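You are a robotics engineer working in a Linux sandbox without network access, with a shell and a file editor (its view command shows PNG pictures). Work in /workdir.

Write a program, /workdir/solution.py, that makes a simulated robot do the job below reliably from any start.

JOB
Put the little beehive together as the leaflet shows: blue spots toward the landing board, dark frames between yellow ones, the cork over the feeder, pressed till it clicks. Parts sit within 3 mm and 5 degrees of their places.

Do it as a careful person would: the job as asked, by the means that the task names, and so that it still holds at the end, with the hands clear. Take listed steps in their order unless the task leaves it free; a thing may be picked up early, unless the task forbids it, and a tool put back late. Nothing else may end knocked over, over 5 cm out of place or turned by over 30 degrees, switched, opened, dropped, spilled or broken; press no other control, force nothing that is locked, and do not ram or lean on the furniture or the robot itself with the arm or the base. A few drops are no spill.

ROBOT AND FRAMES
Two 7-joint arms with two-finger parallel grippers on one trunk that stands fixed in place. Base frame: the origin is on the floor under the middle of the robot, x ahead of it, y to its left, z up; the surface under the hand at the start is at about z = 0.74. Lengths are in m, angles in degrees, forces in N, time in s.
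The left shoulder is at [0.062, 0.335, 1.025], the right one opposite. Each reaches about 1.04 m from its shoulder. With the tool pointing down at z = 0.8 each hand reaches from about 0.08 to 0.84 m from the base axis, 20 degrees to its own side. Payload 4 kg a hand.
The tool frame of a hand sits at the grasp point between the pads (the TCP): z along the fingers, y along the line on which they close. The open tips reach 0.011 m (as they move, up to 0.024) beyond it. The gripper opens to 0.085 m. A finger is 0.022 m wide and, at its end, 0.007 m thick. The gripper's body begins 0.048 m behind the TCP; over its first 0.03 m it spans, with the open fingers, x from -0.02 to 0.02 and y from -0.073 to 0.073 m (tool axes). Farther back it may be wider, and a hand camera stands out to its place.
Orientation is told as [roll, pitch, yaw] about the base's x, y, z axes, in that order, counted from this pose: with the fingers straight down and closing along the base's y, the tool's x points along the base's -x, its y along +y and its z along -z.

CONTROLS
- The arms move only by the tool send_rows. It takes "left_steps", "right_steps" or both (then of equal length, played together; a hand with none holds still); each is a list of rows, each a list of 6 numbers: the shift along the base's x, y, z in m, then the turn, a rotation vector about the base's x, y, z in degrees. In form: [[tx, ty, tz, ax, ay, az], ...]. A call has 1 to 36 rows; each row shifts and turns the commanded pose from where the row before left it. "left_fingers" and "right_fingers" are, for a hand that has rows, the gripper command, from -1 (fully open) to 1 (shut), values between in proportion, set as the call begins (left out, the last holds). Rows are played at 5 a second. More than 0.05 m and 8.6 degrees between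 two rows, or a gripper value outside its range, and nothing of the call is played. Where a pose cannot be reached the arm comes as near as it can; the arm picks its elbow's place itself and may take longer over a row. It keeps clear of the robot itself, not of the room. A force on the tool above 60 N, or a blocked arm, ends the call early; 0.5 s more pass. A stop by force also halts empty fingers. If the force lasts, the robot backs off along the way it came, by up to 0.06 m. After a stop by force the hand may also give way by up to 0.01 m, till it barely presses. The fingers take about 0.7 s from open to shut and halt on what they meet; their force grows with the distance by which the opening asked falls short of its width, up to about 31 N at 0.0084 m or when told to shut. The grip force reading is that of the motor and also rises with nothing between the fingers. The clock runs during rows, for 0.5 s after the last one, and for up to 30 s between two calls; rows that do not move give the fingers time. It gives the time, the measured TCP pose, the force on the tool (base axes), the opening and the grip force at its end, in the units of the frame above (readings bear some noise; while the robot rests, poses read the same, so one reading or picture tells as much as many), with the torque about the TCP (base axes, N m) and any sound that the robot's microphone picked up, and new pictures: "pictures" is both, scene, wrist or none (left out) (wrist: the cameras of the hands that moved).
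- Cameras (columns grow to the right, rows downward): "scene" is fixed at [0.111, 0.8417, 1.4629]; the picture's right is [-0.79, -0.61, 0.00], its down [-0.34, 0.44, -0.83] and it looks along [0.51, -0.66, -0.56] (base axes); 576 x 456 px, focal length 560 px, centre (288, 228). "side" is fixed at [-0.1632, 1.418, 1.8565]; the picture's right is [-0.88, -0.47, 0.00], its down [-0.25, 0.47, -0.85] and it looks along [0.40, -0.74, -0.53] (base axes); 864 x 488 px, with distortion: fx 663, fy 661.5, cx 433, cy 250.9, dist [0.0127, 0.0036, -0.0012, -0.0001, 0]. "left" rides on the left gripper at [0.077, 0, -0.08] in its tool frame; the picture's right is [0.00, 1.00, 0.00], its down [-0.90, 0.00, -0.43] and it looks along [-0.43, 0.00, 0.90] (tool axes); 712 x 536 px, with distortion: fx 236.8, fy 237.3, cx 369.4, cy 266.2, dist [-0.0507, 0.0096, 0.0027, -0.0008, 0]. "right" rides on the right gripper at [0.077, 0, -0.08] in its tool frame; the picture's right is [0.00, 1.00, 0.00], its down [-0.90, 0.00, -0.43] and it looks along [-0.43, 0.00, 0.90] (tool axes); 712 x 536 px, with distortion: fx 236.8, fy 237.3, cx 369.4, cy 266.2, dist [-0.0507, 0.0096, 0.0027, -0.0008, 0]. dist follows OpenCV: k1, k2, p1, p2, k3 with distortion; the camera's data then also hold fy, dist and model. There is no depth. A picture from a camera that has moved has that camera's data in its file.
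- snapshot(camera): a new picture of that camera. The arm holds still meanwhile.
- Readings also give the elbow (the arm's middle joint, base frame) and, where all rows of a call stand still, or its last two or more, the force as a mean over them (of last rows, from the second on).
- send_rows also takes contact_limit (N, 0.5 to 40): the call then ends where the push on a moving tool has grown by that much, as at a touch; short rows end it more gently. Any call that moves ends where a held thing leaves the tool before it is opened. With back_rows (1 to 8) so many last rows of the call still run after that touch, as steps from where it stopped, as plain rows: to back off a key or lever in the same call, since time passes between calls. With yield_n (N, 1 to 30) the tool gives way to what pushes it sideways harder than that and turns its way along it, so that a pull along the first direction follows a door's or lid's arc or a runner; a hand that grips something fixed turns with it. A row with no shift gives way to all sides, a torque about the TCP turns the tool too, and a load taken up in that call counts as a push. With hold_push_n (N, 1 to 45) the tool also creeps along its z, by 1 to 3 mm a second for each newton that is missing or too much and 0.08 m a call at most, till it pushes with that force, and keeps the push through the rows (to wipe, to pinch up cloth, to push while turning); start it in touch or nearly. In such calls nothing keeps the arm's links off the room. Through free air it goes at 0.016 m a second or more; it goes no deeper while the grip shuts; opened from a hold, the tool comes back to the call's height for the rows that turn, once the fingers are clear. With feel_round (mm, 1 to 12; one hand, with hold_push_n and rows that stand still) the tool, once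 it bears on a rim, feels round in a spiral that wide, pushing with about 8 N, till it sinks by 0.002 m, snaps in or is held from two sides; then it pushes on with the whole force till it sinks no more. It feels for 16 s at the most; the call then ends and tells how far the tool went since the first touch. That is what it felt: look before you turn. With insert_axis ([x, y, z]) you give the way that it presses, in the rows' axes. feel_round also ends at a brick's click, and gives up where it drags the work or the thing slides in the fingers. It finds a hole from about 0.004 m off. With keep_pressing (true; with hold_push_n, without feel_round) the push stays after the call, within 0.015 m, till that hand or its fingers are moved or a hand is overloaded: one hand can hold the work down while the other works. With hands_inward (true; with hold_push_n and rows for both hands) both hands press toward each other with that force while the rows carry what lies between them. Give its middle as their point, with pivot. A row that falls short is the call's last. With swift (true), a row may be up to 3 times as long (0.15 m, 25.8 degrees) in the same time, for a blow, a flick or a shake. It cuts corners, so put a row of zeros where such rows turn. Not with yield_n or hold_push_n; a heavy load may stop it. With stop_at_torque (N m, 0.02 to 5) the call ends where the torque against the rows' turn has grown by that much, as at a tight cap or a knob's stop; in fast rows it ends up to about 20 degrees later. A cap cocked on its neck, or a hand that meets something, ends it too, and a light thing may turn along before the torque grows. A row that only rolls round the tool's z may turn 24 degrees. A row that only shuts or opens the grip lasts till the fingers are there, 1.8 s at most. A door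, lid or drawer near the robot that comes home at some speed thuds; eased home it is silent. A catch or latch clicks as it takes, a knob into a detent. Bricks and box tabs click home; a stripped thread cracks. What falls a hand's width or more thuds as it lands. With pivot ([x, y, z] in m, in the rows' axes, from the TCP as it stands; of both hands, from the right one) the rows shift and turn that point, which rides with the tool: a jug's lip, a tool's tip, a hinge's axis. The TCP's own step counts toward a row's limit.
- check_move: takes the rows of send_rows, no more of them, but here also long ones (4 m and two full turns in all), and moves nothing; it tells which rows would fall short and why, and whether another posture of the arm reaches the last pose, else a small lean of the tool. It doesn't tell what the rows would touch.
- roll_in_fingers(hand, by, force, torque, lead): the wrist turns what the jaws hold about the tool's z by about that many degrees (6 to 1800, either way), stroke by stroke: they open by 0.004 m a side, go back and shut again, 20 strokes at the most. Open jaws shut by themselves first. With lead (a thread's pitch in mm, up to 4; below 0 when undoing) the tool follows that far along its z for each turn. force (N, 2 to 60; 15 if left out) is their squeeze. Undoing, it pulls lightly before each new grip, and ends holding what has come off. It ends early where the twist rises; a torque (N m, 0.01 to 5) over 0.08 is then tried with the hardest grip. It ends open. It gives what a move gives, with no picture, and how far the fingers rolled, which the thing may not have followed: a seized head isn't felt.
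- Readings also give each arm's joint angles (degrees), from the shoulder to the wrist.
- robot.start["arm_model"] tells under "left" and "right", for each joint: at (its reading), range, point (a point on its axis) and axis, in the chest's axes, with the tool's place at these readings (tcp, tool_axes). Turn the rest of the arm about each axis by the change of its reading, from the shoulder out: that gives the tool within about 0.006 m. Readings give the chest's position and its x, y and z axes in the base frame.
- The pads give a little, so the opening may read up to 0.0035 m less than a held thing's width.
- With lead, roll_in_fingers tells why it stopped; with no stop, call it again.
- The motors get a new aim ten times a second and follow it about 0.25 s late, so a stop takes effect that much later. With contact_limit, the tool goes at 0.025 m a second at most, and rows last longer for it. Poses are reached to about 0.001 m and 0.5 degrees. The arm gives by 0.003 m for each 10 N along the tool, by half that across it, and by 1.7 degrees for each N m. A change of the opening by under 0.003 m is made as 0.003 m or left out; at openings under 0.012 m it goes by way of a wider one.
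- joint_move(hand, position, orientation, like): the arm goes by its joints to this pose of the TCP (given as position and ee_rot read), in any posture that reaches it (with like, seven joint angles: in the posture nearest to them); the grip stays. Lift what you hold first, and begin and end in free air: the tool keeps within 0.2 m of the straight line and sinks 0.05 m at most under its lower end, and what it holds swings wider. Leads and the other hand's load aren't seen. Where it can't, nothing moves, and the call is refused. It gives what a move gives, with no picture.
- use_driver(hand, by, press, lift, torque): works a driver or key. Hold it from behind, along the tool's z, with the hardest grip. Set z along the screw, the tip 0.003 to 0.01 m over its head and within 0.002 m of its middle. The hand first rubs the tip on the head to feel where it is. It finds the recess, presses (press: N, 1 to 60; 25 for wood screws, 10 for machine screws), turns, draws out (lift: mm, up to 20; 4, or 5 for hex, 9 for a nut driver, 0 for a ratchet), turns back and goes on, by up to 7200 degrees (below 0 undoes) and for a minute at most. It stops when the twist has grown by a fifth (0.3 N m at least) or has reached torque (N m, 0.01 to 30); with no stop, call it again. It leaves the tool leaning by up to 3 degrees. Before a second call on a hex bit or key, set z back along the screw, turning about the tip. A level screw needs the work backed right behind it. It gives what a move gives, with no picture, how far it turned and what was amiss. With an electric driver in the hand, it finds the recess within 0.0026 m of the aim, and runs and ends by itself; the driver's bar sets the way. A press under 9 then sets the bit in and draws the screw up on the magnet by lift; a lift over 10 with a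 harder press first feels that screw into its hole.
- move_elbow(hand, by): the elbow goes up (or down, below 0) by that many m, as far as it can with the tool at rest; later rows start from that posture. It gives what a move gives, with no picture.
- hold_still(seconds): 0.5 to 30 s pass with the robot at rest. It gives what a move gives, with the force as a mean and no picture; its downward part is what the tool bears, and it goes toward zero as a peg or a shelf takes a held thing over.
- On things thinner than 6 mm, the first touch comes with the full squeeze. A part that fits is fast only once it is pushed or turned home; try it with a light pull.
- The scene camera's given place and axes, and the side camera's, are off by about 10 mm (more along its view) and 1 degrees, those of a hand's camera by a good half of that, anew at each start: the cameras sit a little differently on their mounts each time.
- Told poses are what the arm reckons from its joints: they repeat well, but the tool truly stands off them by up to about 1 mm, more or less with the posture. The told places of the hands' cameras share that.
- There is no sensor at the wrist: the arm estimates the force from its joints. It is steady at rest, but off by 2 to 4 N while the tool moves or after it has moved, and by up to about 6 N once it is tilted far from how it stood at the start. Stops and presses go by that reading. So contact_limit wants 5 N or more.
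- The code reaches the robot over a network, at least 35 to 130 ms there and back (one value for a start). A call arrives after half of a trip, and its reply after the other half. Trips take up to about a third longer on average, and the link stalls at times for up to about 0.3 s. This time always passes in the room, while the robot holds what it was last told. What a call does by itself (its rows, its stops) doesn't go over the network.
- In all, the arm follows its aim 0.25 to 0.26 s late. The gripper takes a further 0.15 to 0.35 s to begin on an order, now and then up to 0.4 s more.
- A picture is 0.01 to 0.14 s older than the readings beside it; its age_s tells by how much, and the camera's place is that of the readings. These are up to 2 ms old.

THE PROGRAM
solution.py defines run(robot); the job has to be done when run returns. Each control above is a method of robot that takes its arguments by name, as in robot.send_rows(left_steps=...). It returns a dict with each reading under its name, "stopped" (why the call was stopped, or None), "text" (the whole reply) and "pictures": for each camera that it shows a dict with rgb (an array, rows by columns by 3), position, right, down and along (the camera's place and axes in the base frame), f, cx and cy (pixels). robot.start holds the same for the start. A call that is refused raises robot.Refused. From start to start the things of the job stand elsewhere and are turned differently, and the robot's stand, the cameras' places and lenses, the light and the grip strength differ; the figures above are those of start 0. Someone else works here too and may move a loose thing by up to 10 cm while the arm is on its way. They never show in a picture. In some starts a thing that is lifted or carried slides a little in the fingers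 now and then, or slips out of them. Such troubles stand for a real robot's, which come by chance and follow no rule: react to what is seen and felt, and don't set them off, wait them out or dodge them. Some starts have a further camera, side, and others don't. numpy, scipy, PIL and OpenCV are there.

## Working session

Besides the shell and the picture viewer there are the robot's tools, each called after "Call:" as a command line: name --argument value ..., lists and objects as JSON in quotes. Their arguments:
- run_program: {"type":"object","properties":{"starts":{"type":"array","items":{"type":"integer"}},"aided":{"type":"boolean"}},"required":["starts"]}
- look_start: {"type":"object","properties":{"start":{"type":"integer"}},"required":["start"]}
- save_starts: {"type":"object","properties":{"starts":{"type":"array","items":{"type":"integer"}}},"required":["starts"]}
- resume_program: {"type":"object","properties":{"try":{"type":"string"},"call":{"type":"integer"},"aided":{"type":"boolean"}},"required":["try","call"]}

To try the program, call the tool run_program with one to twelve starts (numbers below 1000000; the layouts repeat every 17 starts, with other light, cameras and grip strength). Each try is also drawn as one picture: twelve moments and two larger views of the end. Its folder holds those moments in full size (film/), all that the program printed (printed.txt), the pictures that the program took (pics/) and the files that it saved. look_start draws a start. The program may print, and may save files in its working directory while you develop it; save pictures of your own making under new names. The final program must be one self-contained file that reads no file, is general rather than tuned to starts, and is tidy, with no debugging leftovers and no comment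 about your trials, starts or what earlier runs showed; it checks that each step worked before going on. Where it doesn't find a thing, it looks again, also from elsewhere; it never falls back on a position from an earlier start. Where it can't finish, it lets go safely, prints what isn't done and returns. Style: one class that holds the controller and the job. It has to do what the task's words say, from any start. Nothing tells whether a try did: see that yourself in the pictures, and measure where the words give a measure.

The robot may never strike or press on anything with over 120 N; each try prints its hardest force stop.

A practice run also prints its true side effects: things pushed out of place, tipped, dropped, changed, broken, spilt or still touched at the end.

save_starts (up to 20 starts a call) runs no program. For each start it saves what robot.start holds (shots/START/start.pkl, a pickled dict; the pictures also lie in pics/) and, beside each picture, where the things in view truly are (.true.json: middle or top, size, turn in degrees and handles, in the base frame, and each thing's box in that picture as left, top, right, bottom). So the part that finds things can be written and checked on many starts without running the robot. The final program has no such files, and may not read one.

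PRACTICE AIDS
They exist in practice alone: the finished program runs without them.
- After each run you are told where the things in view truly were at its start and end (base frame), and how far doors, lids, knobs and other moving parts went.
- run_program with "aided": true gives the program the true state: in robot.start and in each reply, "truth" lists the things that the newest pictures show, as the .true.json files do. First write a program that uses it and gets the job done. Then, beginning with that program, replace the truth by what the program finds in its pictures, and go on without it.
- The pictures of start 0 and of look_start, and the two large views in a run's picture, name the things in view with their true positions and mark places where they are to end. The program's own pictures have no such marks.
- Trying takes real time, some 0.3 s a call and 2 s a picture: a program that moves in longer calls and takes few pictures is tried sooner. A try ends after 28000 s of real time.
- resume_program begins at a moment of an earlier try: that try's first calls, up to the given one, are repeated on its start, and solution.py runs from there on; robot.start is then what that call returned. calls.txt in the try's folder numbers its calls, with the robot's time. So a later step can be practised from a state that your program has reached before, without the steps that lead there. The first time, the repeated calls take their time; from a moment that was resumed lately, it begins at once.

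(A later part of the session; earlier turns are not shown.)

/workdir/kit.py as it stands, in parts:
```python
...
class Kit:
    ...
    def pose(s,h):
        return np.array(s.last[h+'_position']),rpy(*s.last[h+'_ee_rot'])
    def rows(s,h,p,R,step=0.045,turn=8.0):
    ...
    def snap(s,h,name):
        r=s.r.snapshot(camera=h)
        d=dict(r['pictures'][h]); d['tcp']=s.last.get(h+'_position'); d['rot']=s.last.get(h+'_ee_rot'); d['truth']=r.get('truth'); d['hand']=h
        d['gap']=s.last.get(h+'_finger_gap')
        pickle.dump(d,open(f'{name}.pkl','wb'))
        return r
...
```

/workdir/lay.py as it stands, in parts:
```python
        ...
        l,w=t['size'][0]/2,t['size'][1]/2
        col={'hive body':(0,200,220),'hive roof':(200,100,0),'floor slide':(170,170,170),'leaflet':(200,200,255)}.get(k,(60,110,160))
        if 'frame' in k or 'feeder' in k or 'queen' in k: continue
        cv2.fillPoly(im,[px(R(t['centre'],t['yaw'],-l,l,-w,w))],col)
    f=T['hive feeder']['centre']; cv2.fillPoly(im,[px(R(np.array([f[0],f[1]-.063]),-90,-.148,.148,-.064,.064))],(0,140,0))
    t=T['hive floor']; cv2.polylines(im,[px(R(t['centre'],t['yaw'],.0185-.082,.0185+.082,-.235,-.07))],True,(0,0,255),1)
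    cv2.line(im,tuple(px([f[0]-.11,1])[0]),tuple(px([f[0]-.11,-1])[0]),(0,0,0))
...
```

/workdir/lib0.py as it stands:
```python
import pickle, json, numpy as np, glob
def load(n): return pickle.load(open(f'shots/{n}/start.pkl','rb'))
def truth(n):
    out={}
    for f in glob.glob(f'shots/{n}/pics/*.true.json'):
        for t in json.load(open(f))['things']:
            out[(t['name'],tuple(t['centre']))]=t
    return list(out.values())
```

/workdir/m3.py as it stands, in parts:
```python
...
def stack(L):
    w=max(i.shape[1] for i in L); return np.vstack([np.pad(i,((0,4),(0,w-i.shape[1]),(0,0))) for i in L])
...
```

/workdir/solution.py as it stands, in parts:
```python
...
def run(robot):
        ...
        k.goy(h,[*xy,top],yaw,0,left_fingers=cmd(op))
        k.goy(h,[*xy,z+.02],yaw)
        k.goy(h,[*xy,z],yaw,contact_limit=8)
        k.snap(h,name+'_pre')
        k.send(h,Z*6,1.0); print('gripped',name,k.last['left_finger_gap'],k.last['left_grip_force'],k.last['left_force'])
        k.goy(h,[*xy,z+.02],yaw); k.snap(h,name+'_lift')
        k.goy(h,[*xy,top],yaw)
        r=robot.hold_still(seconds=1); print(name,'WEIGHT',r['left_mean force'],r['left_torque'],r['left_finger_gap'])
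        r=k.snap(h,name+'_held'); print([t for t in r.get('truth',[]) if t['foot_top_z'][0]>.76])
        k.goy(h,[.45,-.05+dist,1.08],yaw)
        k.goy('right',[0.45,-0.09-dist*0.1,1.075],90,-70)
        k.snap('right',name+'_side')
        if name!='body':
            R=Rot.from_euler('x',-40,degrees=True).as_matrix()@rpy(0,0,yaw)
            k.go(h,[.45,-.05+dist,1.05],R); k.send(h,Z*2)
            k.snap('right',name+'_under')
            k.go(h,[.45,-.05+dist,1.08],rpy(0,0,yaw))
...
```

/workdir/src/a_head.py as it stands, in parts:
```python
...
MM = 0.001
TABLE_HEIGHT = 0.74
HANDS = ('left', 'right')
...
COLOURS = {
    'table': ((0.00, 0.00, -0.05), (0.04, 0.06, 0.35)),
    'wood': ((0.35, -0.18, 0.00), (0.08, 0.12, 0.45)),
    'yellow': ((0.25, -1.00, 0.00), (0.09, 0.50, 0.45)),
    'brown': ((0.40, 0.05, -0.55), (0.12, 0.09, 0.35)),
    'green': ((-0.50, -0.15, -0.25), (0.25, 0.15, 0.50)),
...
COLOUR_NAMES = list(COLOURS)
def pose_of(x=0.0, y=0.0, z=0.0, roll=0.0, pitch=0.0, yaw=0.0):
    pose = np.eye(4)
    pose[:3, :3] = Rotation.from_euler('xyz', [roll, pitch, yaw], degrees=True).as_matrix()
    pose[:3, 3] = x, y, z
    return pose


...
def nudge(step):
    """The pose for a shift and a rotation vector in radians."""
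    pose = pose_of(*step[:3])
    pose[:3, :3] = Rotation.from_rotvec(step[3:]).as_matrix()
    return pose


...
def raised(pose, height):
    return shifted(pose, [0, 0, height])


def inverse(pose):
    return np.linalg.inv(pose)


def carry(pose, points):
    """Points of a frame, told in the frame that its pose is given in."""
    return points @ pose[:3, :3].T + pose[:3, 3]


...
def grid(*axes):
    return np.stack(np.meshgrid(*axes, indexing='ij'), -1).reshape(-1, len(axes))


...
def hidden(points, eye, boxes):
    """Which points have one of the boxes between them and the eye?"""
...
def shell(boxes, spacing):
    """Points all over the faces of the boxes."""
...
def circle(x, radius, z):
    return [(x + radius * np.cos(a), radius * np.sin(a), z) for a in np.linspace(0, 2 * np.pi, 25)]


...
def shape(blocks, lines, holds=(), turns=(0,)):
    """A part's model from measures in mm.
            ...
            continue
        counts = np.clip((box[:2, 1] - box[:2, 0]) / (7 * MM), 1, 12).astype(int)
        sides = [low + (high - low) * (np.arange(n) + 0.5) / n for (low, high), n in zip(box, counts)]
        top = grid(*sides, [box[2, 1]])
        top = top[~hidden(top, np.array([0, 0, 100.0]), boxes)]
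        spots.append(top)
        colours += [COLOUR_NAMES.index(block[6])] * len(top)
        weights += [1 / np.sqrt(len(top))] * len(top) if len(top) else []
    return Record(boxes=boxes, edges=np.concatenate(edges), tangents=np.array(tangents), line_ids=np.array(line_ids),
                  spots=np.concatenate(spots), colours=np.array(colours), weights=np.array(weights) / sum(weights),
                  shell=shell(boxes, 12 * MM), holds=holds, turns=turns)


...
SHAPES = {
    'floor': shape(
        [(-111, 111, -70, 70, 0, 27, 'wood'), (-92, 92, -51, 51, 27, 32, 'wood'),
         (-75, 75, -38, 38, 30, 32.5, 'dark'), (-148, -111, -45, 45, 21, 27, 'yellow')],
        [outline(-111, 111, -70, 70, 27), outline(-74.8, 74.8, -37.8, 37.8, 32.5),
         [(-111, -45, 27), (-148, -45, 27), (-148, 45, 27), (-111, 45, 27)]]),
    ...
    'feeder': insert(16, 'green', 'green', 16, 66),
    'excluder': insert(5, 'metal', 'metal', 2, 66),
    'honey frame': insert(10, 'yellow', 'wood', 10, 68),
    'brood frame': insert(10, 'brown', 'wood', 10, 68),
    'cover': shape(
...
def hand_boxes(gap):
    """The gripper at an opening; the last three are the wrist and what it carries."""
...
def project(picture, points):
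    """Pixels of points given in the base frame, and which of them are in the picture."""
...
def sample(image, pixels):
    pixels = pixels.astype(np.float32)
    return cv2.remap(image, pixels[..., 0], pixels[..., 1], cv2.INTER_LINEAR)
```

View /workdir/pics/s1.png

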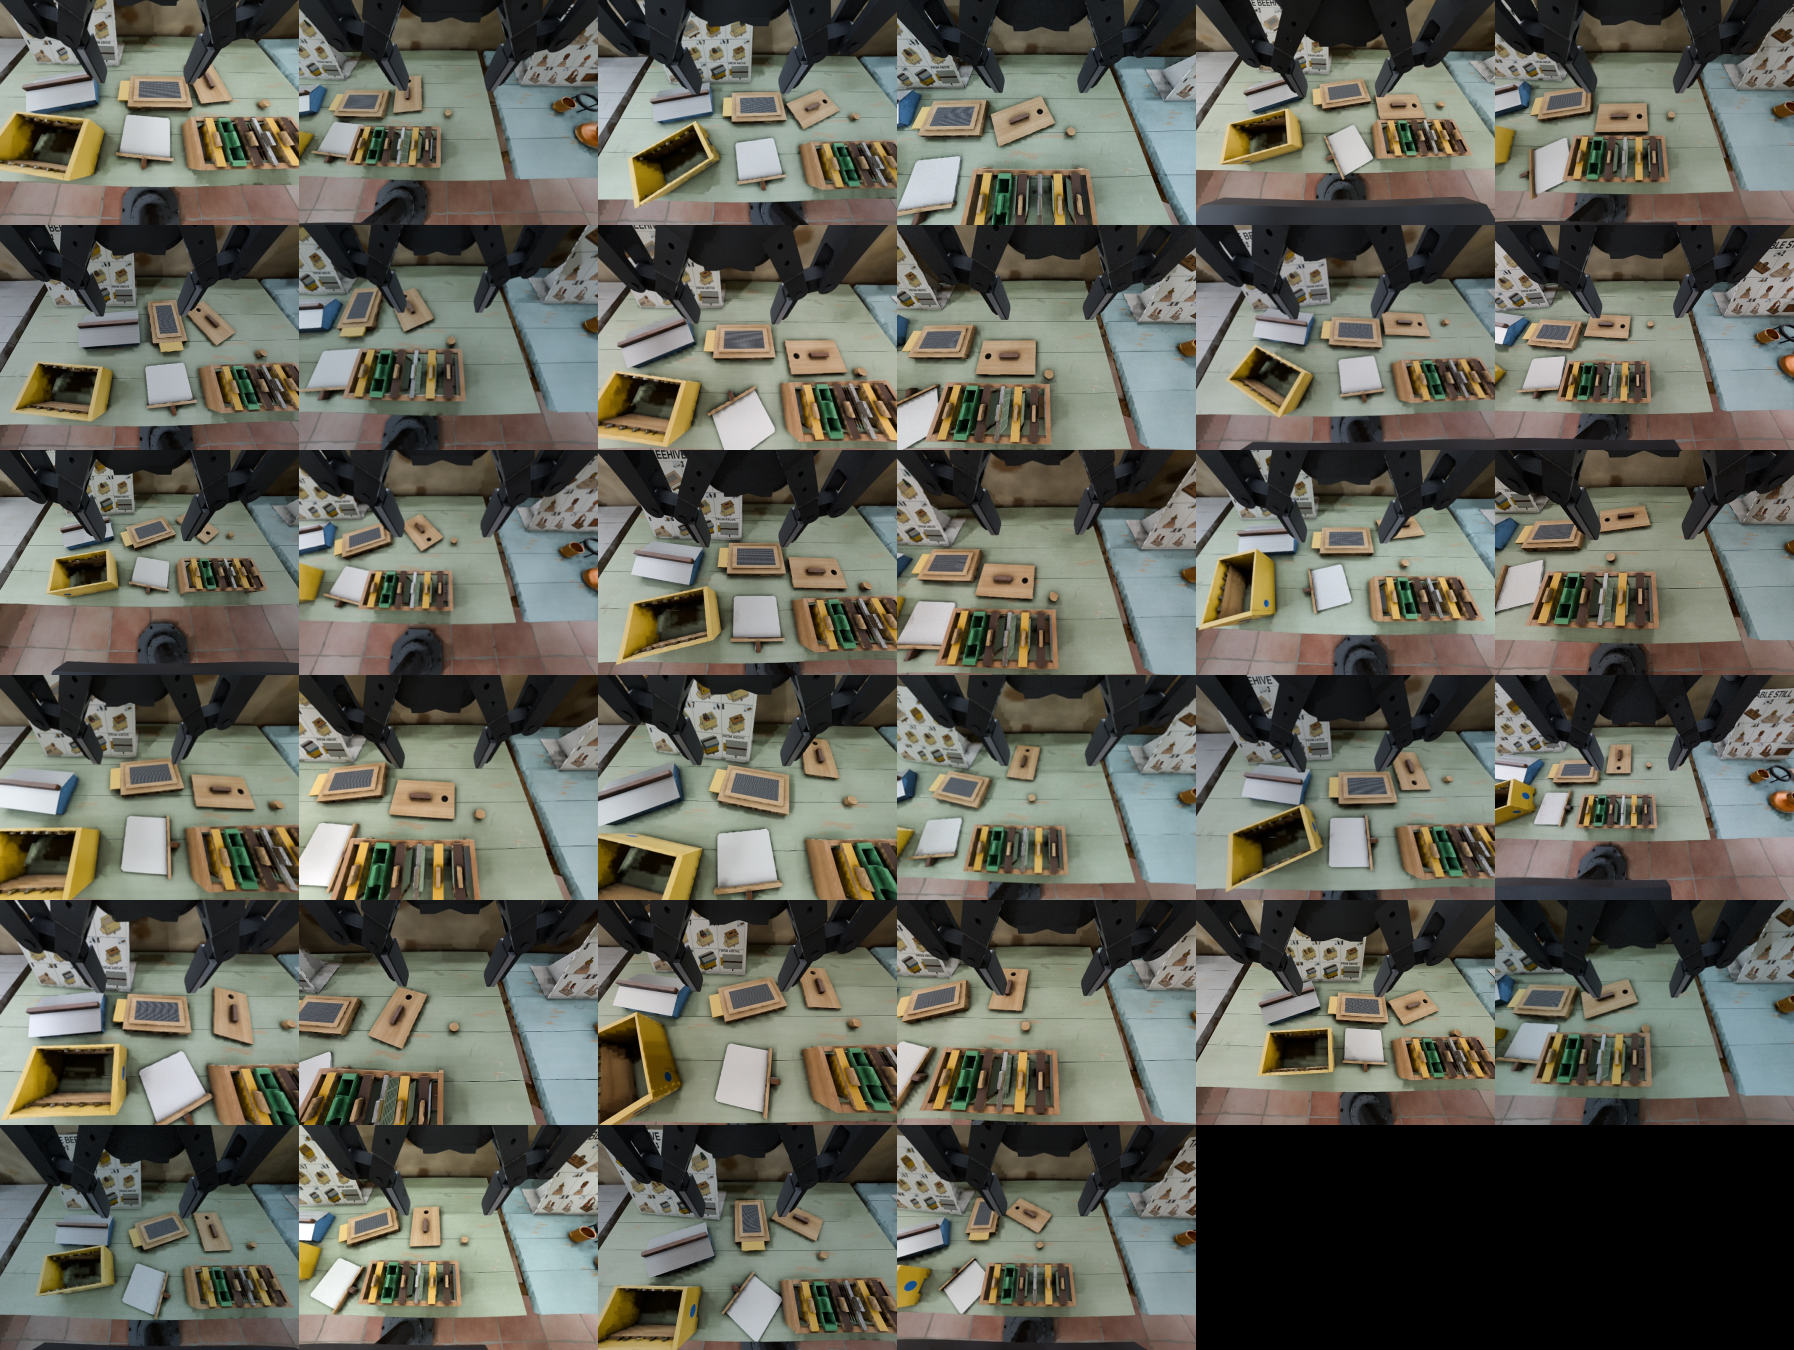

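```bash
cd /workdir/src && cat > b_vision.py <<'E'


def tints(rgb):
    """log(red / green), log(blue / green) and log(brightness) of each pixel."""
    red, green, blue = np.log(cv2.GaussianBlur(rgb.astype(np.float32), (0, 0), 0.7) + 4).transpose(2, 0, 1)
    return np.dstack([red - green, blue - green, green])


def shape_of(name):
    return SHAPES[name.rstrip(' 12')]


class HiveBuilder:
    """The controller and the job."""

    def __init__(self, robot):
        self.robot = robot
        self.reading = robot.start
        self.table = TABLE_HEIGHT
        self.poses = {}
        self.seated = []
        self.load = None
        self.bare_table = None
        self.mounts, self.table_tints = {}, {}
        for hand in HANDS:
            lens = robot.start['pictures'][hand]
            eye = pose_of(*lens['position'])
            eye[:3, :3] = Rotation.from_matrix(np.array([lens['right'], lens['down'], lens['along']]).T).as_matrix()
            self.mounts[hand] = inverse(self.hand_pose(hand)) @ eye
            self.table_tints[hand] = self.table_tint(self.picture_from(hand, lens))

    # Seeing

    def hand_pose(self, hand):
        return pose_of(*self.reading[hand + '_position'], *self.reading[hand + '_ee_rot'])

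    def gap(self, hand):
        return self.reading[hand + '_finger_gap']

    def picture_from(self, hand, lens):
        at = self.hand_pose(hand)
        return Record(hand=hand, at=at, eye=at @ self.mounts[hand], gap=self.gap(hand), lens=lens, colours=None,
                      image=cv2.GaussianBlur(lens['rgb'].astype(np.float32), (0, 0), 0.6))

    def photograph(self, hand):
        return self.picture_from(hand, self.robot.snapshot(camera=hand)['pictures'][hand])

    def in_view(self, picture, points, poses):
        """Which points are in the picture, with neither the gripper nor one of the given parts in front?"""
        seen = project(picture, points)[1]
        screens = [(picture.at, hand_boxes(picture.gap)[:-3] + [-2 * MM, 2 * MM])]
        for pose, boxes in screens + [(pose, shape_of(name).boxes) for name, pose in poses.items()]:
            back = inverse(pose)
            seen[seen] = ~hidden(carry(back, points[seen]), carry(back, picture.eye[:3, 3]), boxes)
        return seen

    def table_tint(self, picture):
        """The commonest colour on the table in front of the robot."""
        points = grid(np.arange(0.35, 0.85, 0.005), np.arange(-0.4, 0.5, 0.005), [self.table])
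        pixels = project(picture, points[self.in_view(picture, points, {})])[0]
        found = sample(tints(picture.lens['rgb']), pixels[None])[0]
        found = found[(found[:, 2] > np.percentile(found[:, 2], 25)) & (found[:, 0] < 0.1)]
        tries = found[::max(1, len(found) // 300)]
        alike = (abs(found[None] - tries[:, None]) < [0.03, 0.04, 0.25]).all(-1)
        return np.median(found[alike[alike.sum(1).argmax()]], axis=0)

    def colour_maps(self, picture):
        """For each colour, how likely each pixel is to show it."""
        if picture.colours is None:
            found = tints(picture.lens['rgb']) - self.table_tints[picture.hand]
            odds = [1 / (1 + (((found - mean) / spread) ** 2).sum(-1) / 6) ** 4.5 / np.prod(spread)
                    for mean, spread in COLOURS.values()]
            picture.colours = (odds / (sum(odds) + 0.05)).astype(np.float32)
        return picture.colours

    def colour_guesses(self, picture, name, around, radius, yaws, others):
        """The likeliest upright poses of a part, by the colours of its top faces."""
        model, cell = shape_of(name), 3 * MM
        border = int(np.hypot(*abs(model.boxes[:, :2]).max((0, 2))) / cell) + 6
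        size = 2 * int(radius / cell) + 1
        steps = (np.arange(size + 2 * border) - border - size // 2) * cell
        ground = grid(around[0] + steps, around[1] + steps)
        taken = np.zeros(picture.image.shape[:2], np.uint8)
        screens = [(picture.at, hand_boxes(picture.gap)[:-3])]
        for pose, boxes in screens + [(pose, shape_of(other).boxes) for other, pose in others.items()]:
            for box in boxes:
                pixels, within = project(picture, carry(pose, shell(box[None], 0.02)))
                if within.any():
                    cv2.fillConvexPoly(taken, cv2.convexHull(pixels[within].astype(np.int32)), 1)
        rim = self.rim_of(model)
        spots = np.r_[model.spots, rim]
        colours = np.r_[model.colours, [model.colours[0]] * len(rim)]
        weights = np.r_[model.weights, [-0.5 / len(rim)] * len(rim)]
        layers = {}
        for height, colour in set(zip(spots[:, 2], colours)):
            pixels, within = project(picture, np.c_[ground, np.full(len(ground), around[2] + height)])
            likely = np.where(taken, np.float32(0.25), self.colour_maps(picture)[colour])
            layer = sample(likely, pixels.reshape(len(steps), -1, 2))
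            layers[height, colour] = np.where(within.reshape(layer.shape), layer, np.float32(0.25))
        scores = np.zeros((len(yaws), size, size), np.float32)
        for score, yaw in zip(scores, yaws):
            cells = np.round(carry(pose_of(yaw=yaw), spots)[:, :2] / cell).astype(int) + border
            for (i, j), height, colour, weight in zip(cells, spots[:, 2], colours, weights.astype(np.float32)):
                score += weight * layers[height, colour][i:i + size, j:j + size]
        guesses = []
        for _ in range(3):
            k, i, j = np.unravel_index(scores.argmax(), scores.shape)
            if scores[k, i, j] < 0.3:
                break
            guesses.append(pose_of(around[0] + steps[i + border], around[1] + steps[j + border], around[2],
                                   yaw=yaws[k]))
            scores[abs((yaws - yaws[k] + 180) % 360 - 180) < 20, max(i - 4, 0):i + 5, max(j - 4, 0):j + 5] = 0
        return guesses

    @staticmethod
    def rim_of(model):
        """Points just outside a part's outline, where its main colour should end."""
        low, high = model.boxes[:, :2, 0].min(0) - 6 * MM, model.boxes[:, :2, 1].max(0) + 6 * MM
        height = model.spots[0, 2]
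        return np.unique(shell(np.array([[*zip(low, high), (height, height + 1e-9)]]) + [[0, 0], [0, 0], [-1, 1]],
                               0.02)[:, :2], axis=0)

    def edge_profiles(self, picture, name, pose, reach, others):
        """The picture's contrast across those edges of a part that can be seen, up to reach pixels to each side."""
        model = shape_of(name)
        points = carry(pose, model.edges)
        seen = self.in_view(picture, points, {**others, name: pose})
        if seen.sum() < 6:
            return None
        points = points[seen]
        pixels = project(picture, points)[0]
        slopes = np.stack([project(picture, points + step)[0] - pixels for step in np.eye(3) * 1e-4], -1) / 1e-4
        along = np.einsum('nij,nj->ni', slopes, model.tangents[seen] @ pose[:3, :3].T)
        along /= np.linalg.norm(along, axis=1, keepdims=True)
        across = np.c_[along[:, 1], -along[:, 0]]
        offsets = np.arange(-2 * reach - 3, 2 * reach + 4) / 2
        line = pixels[:, None] + offsets[:, None] * across[:, None]
        strip = sum(sample(picture.image, line + side * along[:, None]) for side in (-1.5, -0.5, 0.5, 1.5)) / 4
        contrast = np.linalg.norm(strip[:, 2:] - strip[:, :-2], axis=2) / np.exp(self.table_tints[picture.hand][2])
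        peaks = (contrast[:, 1:-1] >= contrast[:, :-2]) & (contrast[:, 1:-1] > contrast[:, 2:])
        return Record(picture=picture, local=model.edges[seen], tangents=model.tangents[seen], points=points,
                      pixels=pixels, across=across, slopes=np.einsum('ni,nij->nj', across, slopes),
                      contrast=contrast, offsets=offsets[2:-2], seen=seen,
                      strength=peaks * np.clip(contrast[:, 1:-1] / 0.15 - 0.15, 0, 1))

    @staticmethod
    def levers(points, slopes, pose):
        """Pixels that each edge point moves for a shift or turn of a frame about its own axes."""
        return np.c_[slopes @ pose[:3, :3], np.cross(points - pose[:3, 3], slopes) @ pose[:3, :3]]

    def vote(self, picture, name, pose, moves, others):
        """The pose within three moves, each taken either way, at which most edges meet edges of the picture."""
        probe = self.edge_profiles(picture, name, pose, 1, others)
        if probe is None:
            return pose
        effect = self.levers(probe.points, probe.slopes, pose) @ moves.T
        sizes = np.percentile(abs(effect), 75, axis=0)
        counts = np.clip(np.ceil(sizes / 1.2), 1, 9).astype(int)
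        tries = grid(*(np.linspace(-1, 1, 2 * count + 1) for count in counts))
        reach = int(min(abs(effect).sum(1).max(), 60)) + 1
        edges = self.edge_profiles(picture, name, pose, reach, others)
        blur = max(1.2, 1.1 * (sizes / counts).max())
        support = cv2.GaussianBlur(edges.strength, (2 * int(3 * blur) + 1, 1), blur) * np.sqrt(2 * np.pi) * blur
        columns = np.clip(np.round(2 * (tries @ effect.T + reach)).astype(int) + 1, 0, support.shape[1] - 1)
        scores = np.minimum(support, 1)[np.arange(len(effect)), columns].mean(1) - 0.01 * (tries ** 2).sum(1)
        return pose @ nudge(tries[scores.argmax()] @ moves)

    def edge_matches(self, picture, name, pose, reach, others):
        """The nearest edge of the picture for each edge point: how far off it is, and whether there is one."""
        edges = self.edge_profiles(picture, name, pose, reach, others)
        if edges is None:
            return None
        score = edges.strength * np.exp(-(edges.offsets / reach) ** 2)
        rows, best = np.arange(len(score)), score.argmax(1)
        before, peak, after = (edges.contrast[rows, best + k] for k in range(3))
        edges.errors = edges.offsets[best] + 0.25 * (before - after) / np.minimum(before - 2 * peak + after, -1e-6)
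        edges.found = score.max(1) > 0.02
        return edges

    def fit(self, picture, name, pose, spread, others):
        """Fit a pose to the picture's edges. spread: how far it may be off along and about each axis."""
        total = np.zeros(6)
        for reach in (3, 2, 2):
            edges = self.edge_matches(picture, name, pose @ nudge(total), reach, others)
            if edges is None:
                return None
            levers = self.levers(edges.points, edges.slopes, pose @ nudge(total))
            step = np.zeros(6)
            for _ in range(4):
                weights = edges.found / (1 + ((edges.errors - levers @ step) / (0.25 * reach)) ** 2)
                knowledge = levers.T @ (levers * weights[:, None]) + np.diag(1 / spread ** 2)
                step = np.linalg.solve(knowledge, levers.T @ (weights * edges.errors) - total / spread ** 2)
            total += step
        pose = pose @ nudge(total)
        met = edges.found & (abs(edges.errors - levers @ step) < 0.8)
        crosswise = abs(edges.tangents[:, 0]) > 0.7
        share = min(np.mean(met[group]) for group in (crosswise, ~crosswise, met | True) if group.sum() >= 5)
        return Record(pose=pose, edges=(share + met.mean()) / 2, colour=self.colour_match(picture, name, pose, others),
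                      doubt=np.sqrt(np.diag(np.linalg.inv(knowledge))), seen=edges.seen.mean())

    def colour_match(self, picture, name, pose, others):
        model = shape_of(name)
        points = carry(pose, model.spots)
        seen = self.in_view(picture, points, {**others, name: pose})
        if not seen.any():
            return 0.0
        u, v = np.round(project(picture, points[seen])[0]).astype(int).T
        return np.average(self.colour_maps(picture)[model.colours[seen], v, u], weights=model.weights[seen])
E
python3 - <<'E'
import re
s=open('/workdir/src/b_vision.py').read()
i=s.index("    @staticmethod\n    def rim_of"); j=s.index("    def edge_profiles")
s=s[:i]+s[j:]
s=s.replace("        rim = self.rim_of(model)\n","        rim = model.rim\n")
open('/workdir/src/b_vision.py','w').write(s)
s=open('/workdir/src/a_head.py').read()
s=s.replace('''    return Record(boxes=boxes, edges''','''    (x0, y0), (x1, y1) = boxes[:, :2, 0].min(0) - 5 * MM, boxes[:, :2, 1].max(0) + 5 * MM
    rim = grid(np.linspace(x0, x1, 9), np.linspace(y0, y1, 9), [spots[0][0, 2]])
    rim = rim[np.isin(rim[:, 0], (x0, x1)) | np.isin(rim[:, 1], (y0, y1))]
    return Record(boxes=boxes, rim=rim, edges''')
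open('/workdir/src/a_head.py','w').write(s)
E
cd /workdir; cat > build.sh <<'E'
#!/bin/sh
cd /workdir; cat src/[a-z]_*.py > hive.py
E
chmod +x build.sh; ./build.sh
cat > dev.py <<'E'
from hive import *
import hive,pickle,glob,os
from lib0 import load,truth
np.set_printoptions(precision=3,suppress=True,linewidth=200)
NM={'hive floor':'floor','floor slide':'slide','hive body':'body','hive feeder':'feeder','queen excluder':'excluder','honey frame':'honey frame','brood frame':'brood frame','inner cover':'cover','feed cork':'cork','hive roof':'roof'}
INS=('feeder','excluder','honey frame','brood frame')
def tposes(T):
    out={}
    for t in sorted(T,key=lambda t:-t['centre'][1]):
        if t['name'] not in NM: continue
        k=NM[t['name']]; P=pose_of(*t['centre'][:2],t['foot_top_z'][0],yaw=t['yaw'])
        if k=='floor': P=P@pose_of(.0185)
        if k=='slide': P=P@pose_of(0,.0236)
        if k in INS: P=raised(P,.068 if 'frame' in k else .066)
        if 'frame' in k: k+=' 2' if k+' 1' in out else ' 1'
        out[k]=P
    return out
def start_truth(n):
    P=tposes(truth(n)); f=P['feeder']; P['rack']=pose_of(f[0,3],f[1,3]-.063,.74,yaw=-90); return P
def overlay(b,pic,poses,scale=2):
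    im=cv2.resize((255*(pic.lens['rgb'][...,::-1]/255.)**.8).astype(np.uint8),None,fx=scale,fy=scale,interpolation=cv2.INTER_CUBIC)
    for n,p in poses.items():
        e=b.edge_matches(pic,n,p,2,poses)
        if e is None: continue
        for u,f,er in zip(e.pixels,e.found,e.errors):
            col=(0,0,255) if not f else (0,255,0) if abs(er)<.8 else (255,0,255)
            cv2.circle(im,tuple(np.round(((u+.5)*scale-.5)*16).astype(int)),14,col,-1,cv2.LINE_AA,4)
    return np.ascontiguousarray(im[::-1,::-1])
E
cat > t_col.py <<'E'
from dev import *
S={c:[] for c in COLOUR_NAMES}; per={}
mv=np.array([[.012,0,0,0,0,0],[0,.012,0,0,0,0],[0,0,0,0,0,.03]])
sp=np.array([.01,.01,.005,.01,.01,.1])
for n in range(17):
    s=load(n); b=HiveBuilder(Record(start=s)); P=start_truth(n)
    for h in HANDS:
        pic=b.picture_from(h,s['pictures'][h]); tt=tints(pic.lens['rgb'])-b.table_tints[h]; line=[]
        for k,p in P.items():
            p=b.vote(pic,k,p,mv*(.6 if k.rstrip(' 12') in INS else 1),P); r=b.fit(pic,k,p,sp,P)
            if r is None or r.seen<.5: continue
            line.append('%s %.2f/%.2f'%(k[:5],r.edges,r.colour))
            if r.edges<.6: continue
            m=shape_of(k); pts=carry(r.pose,m.spots); v=b.in_view(pic,pts,{**P,k:r.pose})
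            if not v.any(): continue
            f=sample(tt,project(pic,pts[v])[0][None])[0]
            for c in set(m.colours[v]): per.setdefault((COLOUR_NAMES[c],k.rstrip(' 12')),[]).append(np.median(f[m.colours[v]==c],0)); S[COLOUR_NAMES[c]].append(f[m.colours[v]==c])
        print(n,h[0],b.table_tints[h].round(2),' '.join(line))
for k in sorted(per): a=np.array(per[k]); print(k,len(a),np.percentile(a,[5,50,95],axis=0).T.round(2).tolist())
for c,a in S.items():
    if a: a=np.concatenate(a); print(c,np.percentile(a,[5,16,50,84,95],axis=0).T.round(2).tolist())
E
time python3 t_col.py
```

```text
0 l [-0.07 -0.1   5.15] body 0.85/0.39 slide 0.97/0.66 floor 0.97/0.51 honey 0.52/0.53 feede 0.61/0.91 brood 0.53/0.10 exclu 0.54/0.06 honey 0.66/0.34 brood 0.46/0.13 cork 0.58/0.86 rack 0.64/0.55
0 r [-0.09 -0.1   5.02] slide 0.99/0.71 floor 0.98/0.51 honey 1.00/0.67 feede 0.88/0.82 brood 0.66/0.73 cover 0.94/0.70 exclu 0.96/0.76 honey 0.84/0.62 brood 0.60/0.61 cork 0.85/0.72 rack 0.86/0.75
1 l [-0.09 -0.08  5.1 ] roof 0.90/0.66 body 0.99/0.27 floor 1.00/0.52 slide 0.97/0.67 honey 0.94/0.75 feede 0.70/0.87 cover 0.95/0.64 brood 0.62/0.69 exclu 0.97/0.73 honey 0.81/0.74 cork 0.81/0.79 rack 0.82/0.71
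1 r [-0.1  -0.08  5.12] floor 0.95/0.54 slide 1.00/0.79 honey 0.94/0.77 feede 0.95/0.79 cover 0.91/0.72 brood 0.75/0.74 exclu 0.79/0.32 honey 0.90/0.82 brood 0.76/0.79 cork 1.00/0.80 rack 0.95/0.91
2 l [-0.05 -0.12  5.12] body 0.78/0.19 floor 1.00/0.48 slide 0.72/0.67 honey 0.59/0.57 feede 0.77/0.85 brood 0.72/0.71 cover 0.96/0.56 exclu 0.69/0.59 honey 0.69/0.53 brood 0.45/0.53 cork 0.79/0.66 rack 0.50/0.30
2 r [-0.06 -0.12  5.01] floor 0.93/0.54 slide 0.57/0.76 honey 0.96/0.73 feede 0.70/0.78 brood 0.60/0.72 cover 0.93/0.74 exclu 0.66/0.73 honey 0.66/0.61 brood 0.79/0.78 cork 0.88/0.74 rack 0.82/0.80
3 l [-0.09 -0.08  4.98] body 0.97/0.29 roof 0.96/0.70 slide 0.95/0.69 floor 0.92/0.61 honey 0.99/0.79 feede 0.96/0.94 cover 0.95/0.70 brood 0.84/0.78 exclu 0.97/0.79 honey 0.56/0.79 cork 0.88/0.84 rack 0.79/0.79
3 r [-0.11 -0.08  4.97] slide 0.84/0.76 floor 0.97/0.52 honey 0.96/0.79 feede 0.94/0.84 cover 0.95/0.76 brood 0.77/0.75 exclu 0.90/0.79 honey 0.92/0.71 brood 0.75/0.72 cork 1.00/0.85 rack 0.58/0.73
4 l [-0.04 -0.11  5.13] roof 0.79/0.62 body 0.97/0.28 floor 0.93/0.53 slide 0.95/0.70 honey 0.60/0.20 feede 0.51/0.60 brood 0.45/0.18 cover 0.72/0.60 exclu 0.37/0.04 honey 0.58/0.26 cork 0.08/0.00
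4 r [-0.06 -0.11  5.08] floor 0.99/0.56 honey 0.91/0.77 feede 0.76/0.84 brood 0.67/0.77 cover 0.94/0.74 exclu 0.61/0.56 honey 0.89/0.78 brood 0.86/0.68 cork 1.00/0.88 rack 0.87/0.78
5 l [-0.06 -0.08  5.04] roof 0.94/0.66 body 0.91/0.28 floor 0.95/0.54 slide 0.97/0.68 honey 0.62/0.71 feede 0.57/0.89 cover 0.91/0.62 brood 0.70/0.68 exclu 0.61/0.58 honey 0.99/0.66 brood 0.76/0.78 cork 0.85/0.72 rack 0.83/0.75
5 r [-0.04 -0.1   5.06] floor 1.00/0.54 slide 0.90/0.79 honey 0.72/0.66 feede 0.65/0.81 cover 0.99/0.68 brood 0.54/0.68 exclu 0.67/0.64 honey 0.97/0.74 brood 0.72/0.67 cork 1.00/0.73 rack 0.89/0.81
6 l [-0.08 -0.09  4.99] body 0.99/0.30 floor 0.99/0.52 slide 0.93/0.65 honey 0.96/0.74 feede 0.84/0.86 brood 0.68/0.72 exclu 0.99/0.61 honey 0.96/0.74 brood 0.57/0.48 cork 0.94/0.77 rack 0.84/0.72
6 r [-0.07 -0.09  5.09] floor 0.49/0.44 slide 0.89/0.72 honey 0.94/0.77 feede 0.92/0.86 brood 0.68/0.68 cover 0.88/0.60 exclu 0.89/0.79 honey 0.91/0.80 brood 0.66/0.66 cork 0.88/0.86 rack 0.70/0.70
7 l [-0.06 -0.12  5.  ] roof 0.95/0.75 body 0.57/0.26 floor 0.96/0.63 slide 0.98/0.78 honey 0.84/0.84 feede 0.80/0.92 cover 0.96/0.70 brood 0.79/0.79 exclu 0.84/0.85 honey 0.81/0.78 cork 0.81/0.88 rack 0.64/0.86
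7 r [-0.05 -0.13  5.05] floor 0.98/0.63 slide 0.96/0.87 honey 0.69/0.85 feede 0.70/0.78 cover 0.94/0.82 brood 0.70/0.78 exclu 0.50/0.61 honey 0.88/0.90 brood 0.80/0.73 cork 0.88/0.91 rack 0.83/0.87
8 l [-0.08 -0.08  5.19] body 0.99/0.26 slide 0.99/0.73 floor 0.97/0.56 honey 0.99/0.71 feede 0.65/0.86 brood 0.65/0.75 cork 1.00/0.70 exclu 0.99/0.63 honey 0.73/0.68 brood 0.55/0.77 rack 0.85/0.82
8 r [-0.03 -0.13  5.02] slide 0.69/0.73 floor 1.00/0.57 honey 0.69/0.72 feede 0.68/0.79 brood 0.64/0.74 cork 0.85/0.75 exclu 0.63/0.80 honey 0.68/0.70 brood 0.66/0.63 rack 0.70/0.53
9 l [-0.08 -0.13  5.07] roof 0.85/0.76 floor 0.93/0.60 slide 1.00/0.78 honey 0.44/0.28 feede 0.52/0.85 brood 0.37/0.32 cover 0.96/0.71 exclu 0.50/0.00 cork 0.83/0.88
9 r [-0.06 -0.13  5.13] floor 0.98/0.57 slide 0.96/0.86 honey 0.42/0.77 feede 0.93/0.87 brood 0.78/0.73 cover 0.95/0.79 exclu 0.61/0.43 honey 0.49/0.76 brood 0.68/0.79 cork 0.92/0.87 rack 0.64/0.84
10 l [-0.08 -0.12  5.12] roof 0.91/0.68 slide 0.94/0.81 floor 0.95/0.58 honey 0.83/0.90 feede 0.84/0.85 cork 1.00/0.81
10 r [-0.09 -0.1   5.13] slide 0.96/0.80 floor 0.97/0.54 honey 0.33/0.53 feede 0.54/0.42 brood 0.44/0.03 cover 0.91/0.66 exclu 0.45/0.01 cork 0.88/0.76 honey 0.36/0.37 brood 0.47/0.68 rack 0.84/0.84
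11 l [-0.09 -0.08  5.02] roof 0.96/0.70 body 0.56/0.19 slide 0.75/0.73 floor 1.00/0.62 honey 0.81/0.88 feede 0.62/0.85 cover 0.93/0.70 brood 0.63/0.72 exclu 0.62/0.59 cork 0.88/0.79 rack 0.57/0.87
11 r [-0.06 -0.08  5.06] slide 0.92/0.69 floor 0.80/0.51 honey 0.86/0.75 feede 0.88/0.80 cover 0.83/0.62 brood 0.75/0.70 exclu 0.81/0.69 honey 0.77/0.65 brood 0.70/0.69 cork 0.69/0.77 rack 0.44/0.31
12 l [-0.08 -0.1   5.08] roof 0.87/0.80 body 0.52/0.59 floor 0.93/0.63 slide 0.55/0.83 honey 0.37/0.57 feede 0.54/0.77 brood 0.31/0.10 cover 0.94/0.73 cork 0.69/0.87
12 r [-0.07 -0.12  5.02] floor 1.00/0.72 honey 0.68/0.92 feede 0.76/0.83 brood 0.80/0.69 cover 0.99/0.81 exclu 0.87/0.88 honey 0.85/0.85 brood 0.50/0.21 cork 0.94/0.90
13 l [-0.04 -0.14  5.01] body 0.68/0.28 floor 0.98/0.60 slide 0.99/0.79 honey 0.67/0.90 feede 0.69/0.84 cover 0.98/0.80 brood 0.87/0.79 cork 0.85/0.86
13 r [-0.04 -0.13  5.11] floor 0.98/0.59 slide 1.00/0.82 honey 0.65/0.86 feede 0.61/0.82 cover 0.99/0.70 brood 0.56/0.65 exclu 0.53/0.51 cork 1.00/0.83 honey 0.67/0.78 brood 0.60/0.63 rack 0.89/0.81
14 l [-0.05 -0.14  5.09] roof 0.88/0.75 body 0.83/0.35 floor 0.96/0.58 slide 0.99/0.74 honey 0.97/0.82 feede 0.56/0.58 brood 0.60/0.35 cover 0.97/0.69 exclu 0.62/0.00 honey 0.61/0.26 brood 0.35/0.20 cork 1.00/0.90 rack 0.71/0.74
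14 r [-0.13 -0.09  4.97] floor 0.97/0.57 slide 0.94/0.84 honey 0.56/0.64 feede 0.65/0.87 brood 0.67/0.73 cover 0.93/0.68 exclu 0.61/0.84 honey 0.88/0.79 brood 0.55/0.72 cork 0.90/0.91 rack 0.58/0.44
15 l [-0.15 -0.07  4.86] roof 0.96/0.72 body 0.99/0.27 slide 0.96/0.73 floor 0.97/0.58 honey 0.95/0.79 feede 0.95/0.90 brood 0.76/0.76 cover 0.99/0.63 exclu 0.84/0.73 honey 0.65/0.66 brood 0.63/0.75 cork 0.85/0.78 rack 0.92/0.81
15 r [-0.08 -0.14  5.2 ] slide 1.00/0.83 floor 0.93/0.55 honey 0.99/0.74 feede 0.84/0.79 brood 0.74/0.74 cover 0.93/0.68 exclu 0.88/0.84 honey 0.83/0.71 brood 0.66/0.66 cork 0.71/0.76 rack 0.92/0.79
16 l [-0.09 -0.09  4.95] body 0.87/0.34 roof 0.96/0.78 slide 0.99/0.81 floor 0.97/0.68 honey 0.74/0.77 feede 0.93/0.89 cover 0.95/0.80 brood 0.82/0.80 exclu 0.84/0.80 cork 0.83/0.85 honey 0.95/0.83 brood 0.84/0.81 rack 0.89/0.89
16 r [-0.06 -0.12  5.  ] roof 0.83/0.66 slide 0.96/0.81 floor 0.99/0.57 honey 0.73/0.73 feede 0.74/0.86 cover 0.95/0.70 brood 0.60/0.75 exclu 0.53/0.67 cork 1.00/0.83 honey 0.66/0.74 brood 0.67/0.74 rack 0.90/0.83
('brown', 'brood frame') 43 [[0.3, 0.31, 0.33], [-0.02, -0.01, 0.01], [-1.01, -0.93, -0.85]]
('brown', 'cover') 29 [[0.23, 0.28, 0.36], [-0.1, 0.01, 0.05], [-0.79, -0.51, -0.42]]
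('brown', 'roof') 13 [[0.18, 0.19, 0.23], [0.07, 0.09, 0.11], [-0.35, -0.22, -0.17]]
('brown', 'slide') 29 [[0.24, 0.32, 0.45], [-0.25, -0.08, 0.03], [-1.0, -0.74, -0.51]]
('dark', 'cover') 24 [[0.11, 0.29, 0.42], [-0.39, -0.18, 0.13], [-2.64, -2.28, -1.74]]
('dark', 'floor') 33 [[0.01, 0.02, 0.04], [0.15, 0.17, 0.19], [-0.62, -0.54, -0.5]]
('green', 'feeder') 28 [[-0.64, -0.57, -0.49], [-0.3, -0.25, -0.2], [-0.79, -0.68, -0.48]]
('metal', 'excluder') 24 [[0.05, 0.06, 0.14], [0.04, 0.12, 0.14], [-0.4, 0.01, 0.15]]
('metal', 'roof') 13 [[0.05, 0.06, 0.06], [0.12, 0.13, 0.15], [-0.0, 0.11, 0.27]]
('metal', 'slide') 30 [[0.05, 0.06, 0.07], [0.1, 0.11, 0.13], [0.2, 0.25, 0.31]]
('wood', 'brood frame') 43 [[0.21, 0.25, 0.27], [-0.19, -0.13, -0.09], [-0.17, -0.07, -0.0]]
('wood', 'cork') 32 [[0.22, 0.25, 0.3], [-0.21, -0.15, -0.11], [-0.22, -0.08, -0.02]]
('wood', 'cover') 29 [[0.21, 0.23, 0.25], [-0.15, -0.12, -0.1], [-0.1, -0.04, -0.01]]
('wood', 'floor') 33 [[0.2, 0.22, 0.24], [-0.12, -0.11, -0.09], [-0.09, -0.04, -0.01]]
('wood', 'honey frame') 51 [[0.21, 0.23, 0.3], [-0.21, -0.12, -0.1], [-0.52, -0.05, 0.02]]
('wood', 'rack') 23 [[0.27, 0.31, 0.34], [-0.2, -0.16, -0.1], [-0.29, -0.21, -0.14]]
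('wood', 'slide') 30 [[0.21, 0.23, 0.27], [-0.2, -0.13, -0.1], [-0.22, -0.06, 0.01]]
('yellow', 'body') 12 [[0.16, 0.17, 0.19], [-0.28, -0.2, -0.16], [0.12, 0.19, 0.24]]
('yellow', 'floor') 32 [[0.18, 0.19, 0.21], [-0.31, -0.24, -0.21], [0.12, 0.17, 0.21]]
('yellow', 'honey frame') 51 [[0.26, 0.27, 0.31], [-0.65, -0.49, -0.39], [-0.05, 0.04, 0.1]]
wood [[0.16, 0.2, 0.23, 0.27, 0.32], [-0.23, -0.17, -0.12, -0.08, -0.01], [-0.41, -0.21, -0.05, 0.01, 0.05]]
yellow [[0.16, 0.17, 0.19, 0.28, 0.35], [-0.98, -0.49, -0.25, -0.2, -0.17], [-0.46, 0.04, 0.15, 0.19, 0.22]]
brown [[0.18, 0.23, 0.3, 0.34, 0.4], [-0.21, -0.1, -0.0, 0.06, 0.1], [-1.49, -1.03, -0.77, -0.39, -0.21]]
green [[-1.04, -0.83, -0.57, -0.37, -0.24], [-0.59, -0.42, -0.25, -0.16, -0.11], [-2.67, -1.96, -0.68, -0.07, 0.01]]
metal [[0.04, 0.05, 0.06, 0.07, 0.08], [0.1, 0.11, 0.12, 0.13, 0.15], [-0.08, 0.06, 0.23, 0.28, 0.32]]
dark [[0.01, 0.01, 0.02, 0.06, 0.08], [0.1, 0.14, 0.17, 0.18, 0.19], [-0.73, -0.63, -0.55, -0.48, -0.42]]
real	0m20.899s
user	0m22.644s
sys	0m0.612s
```

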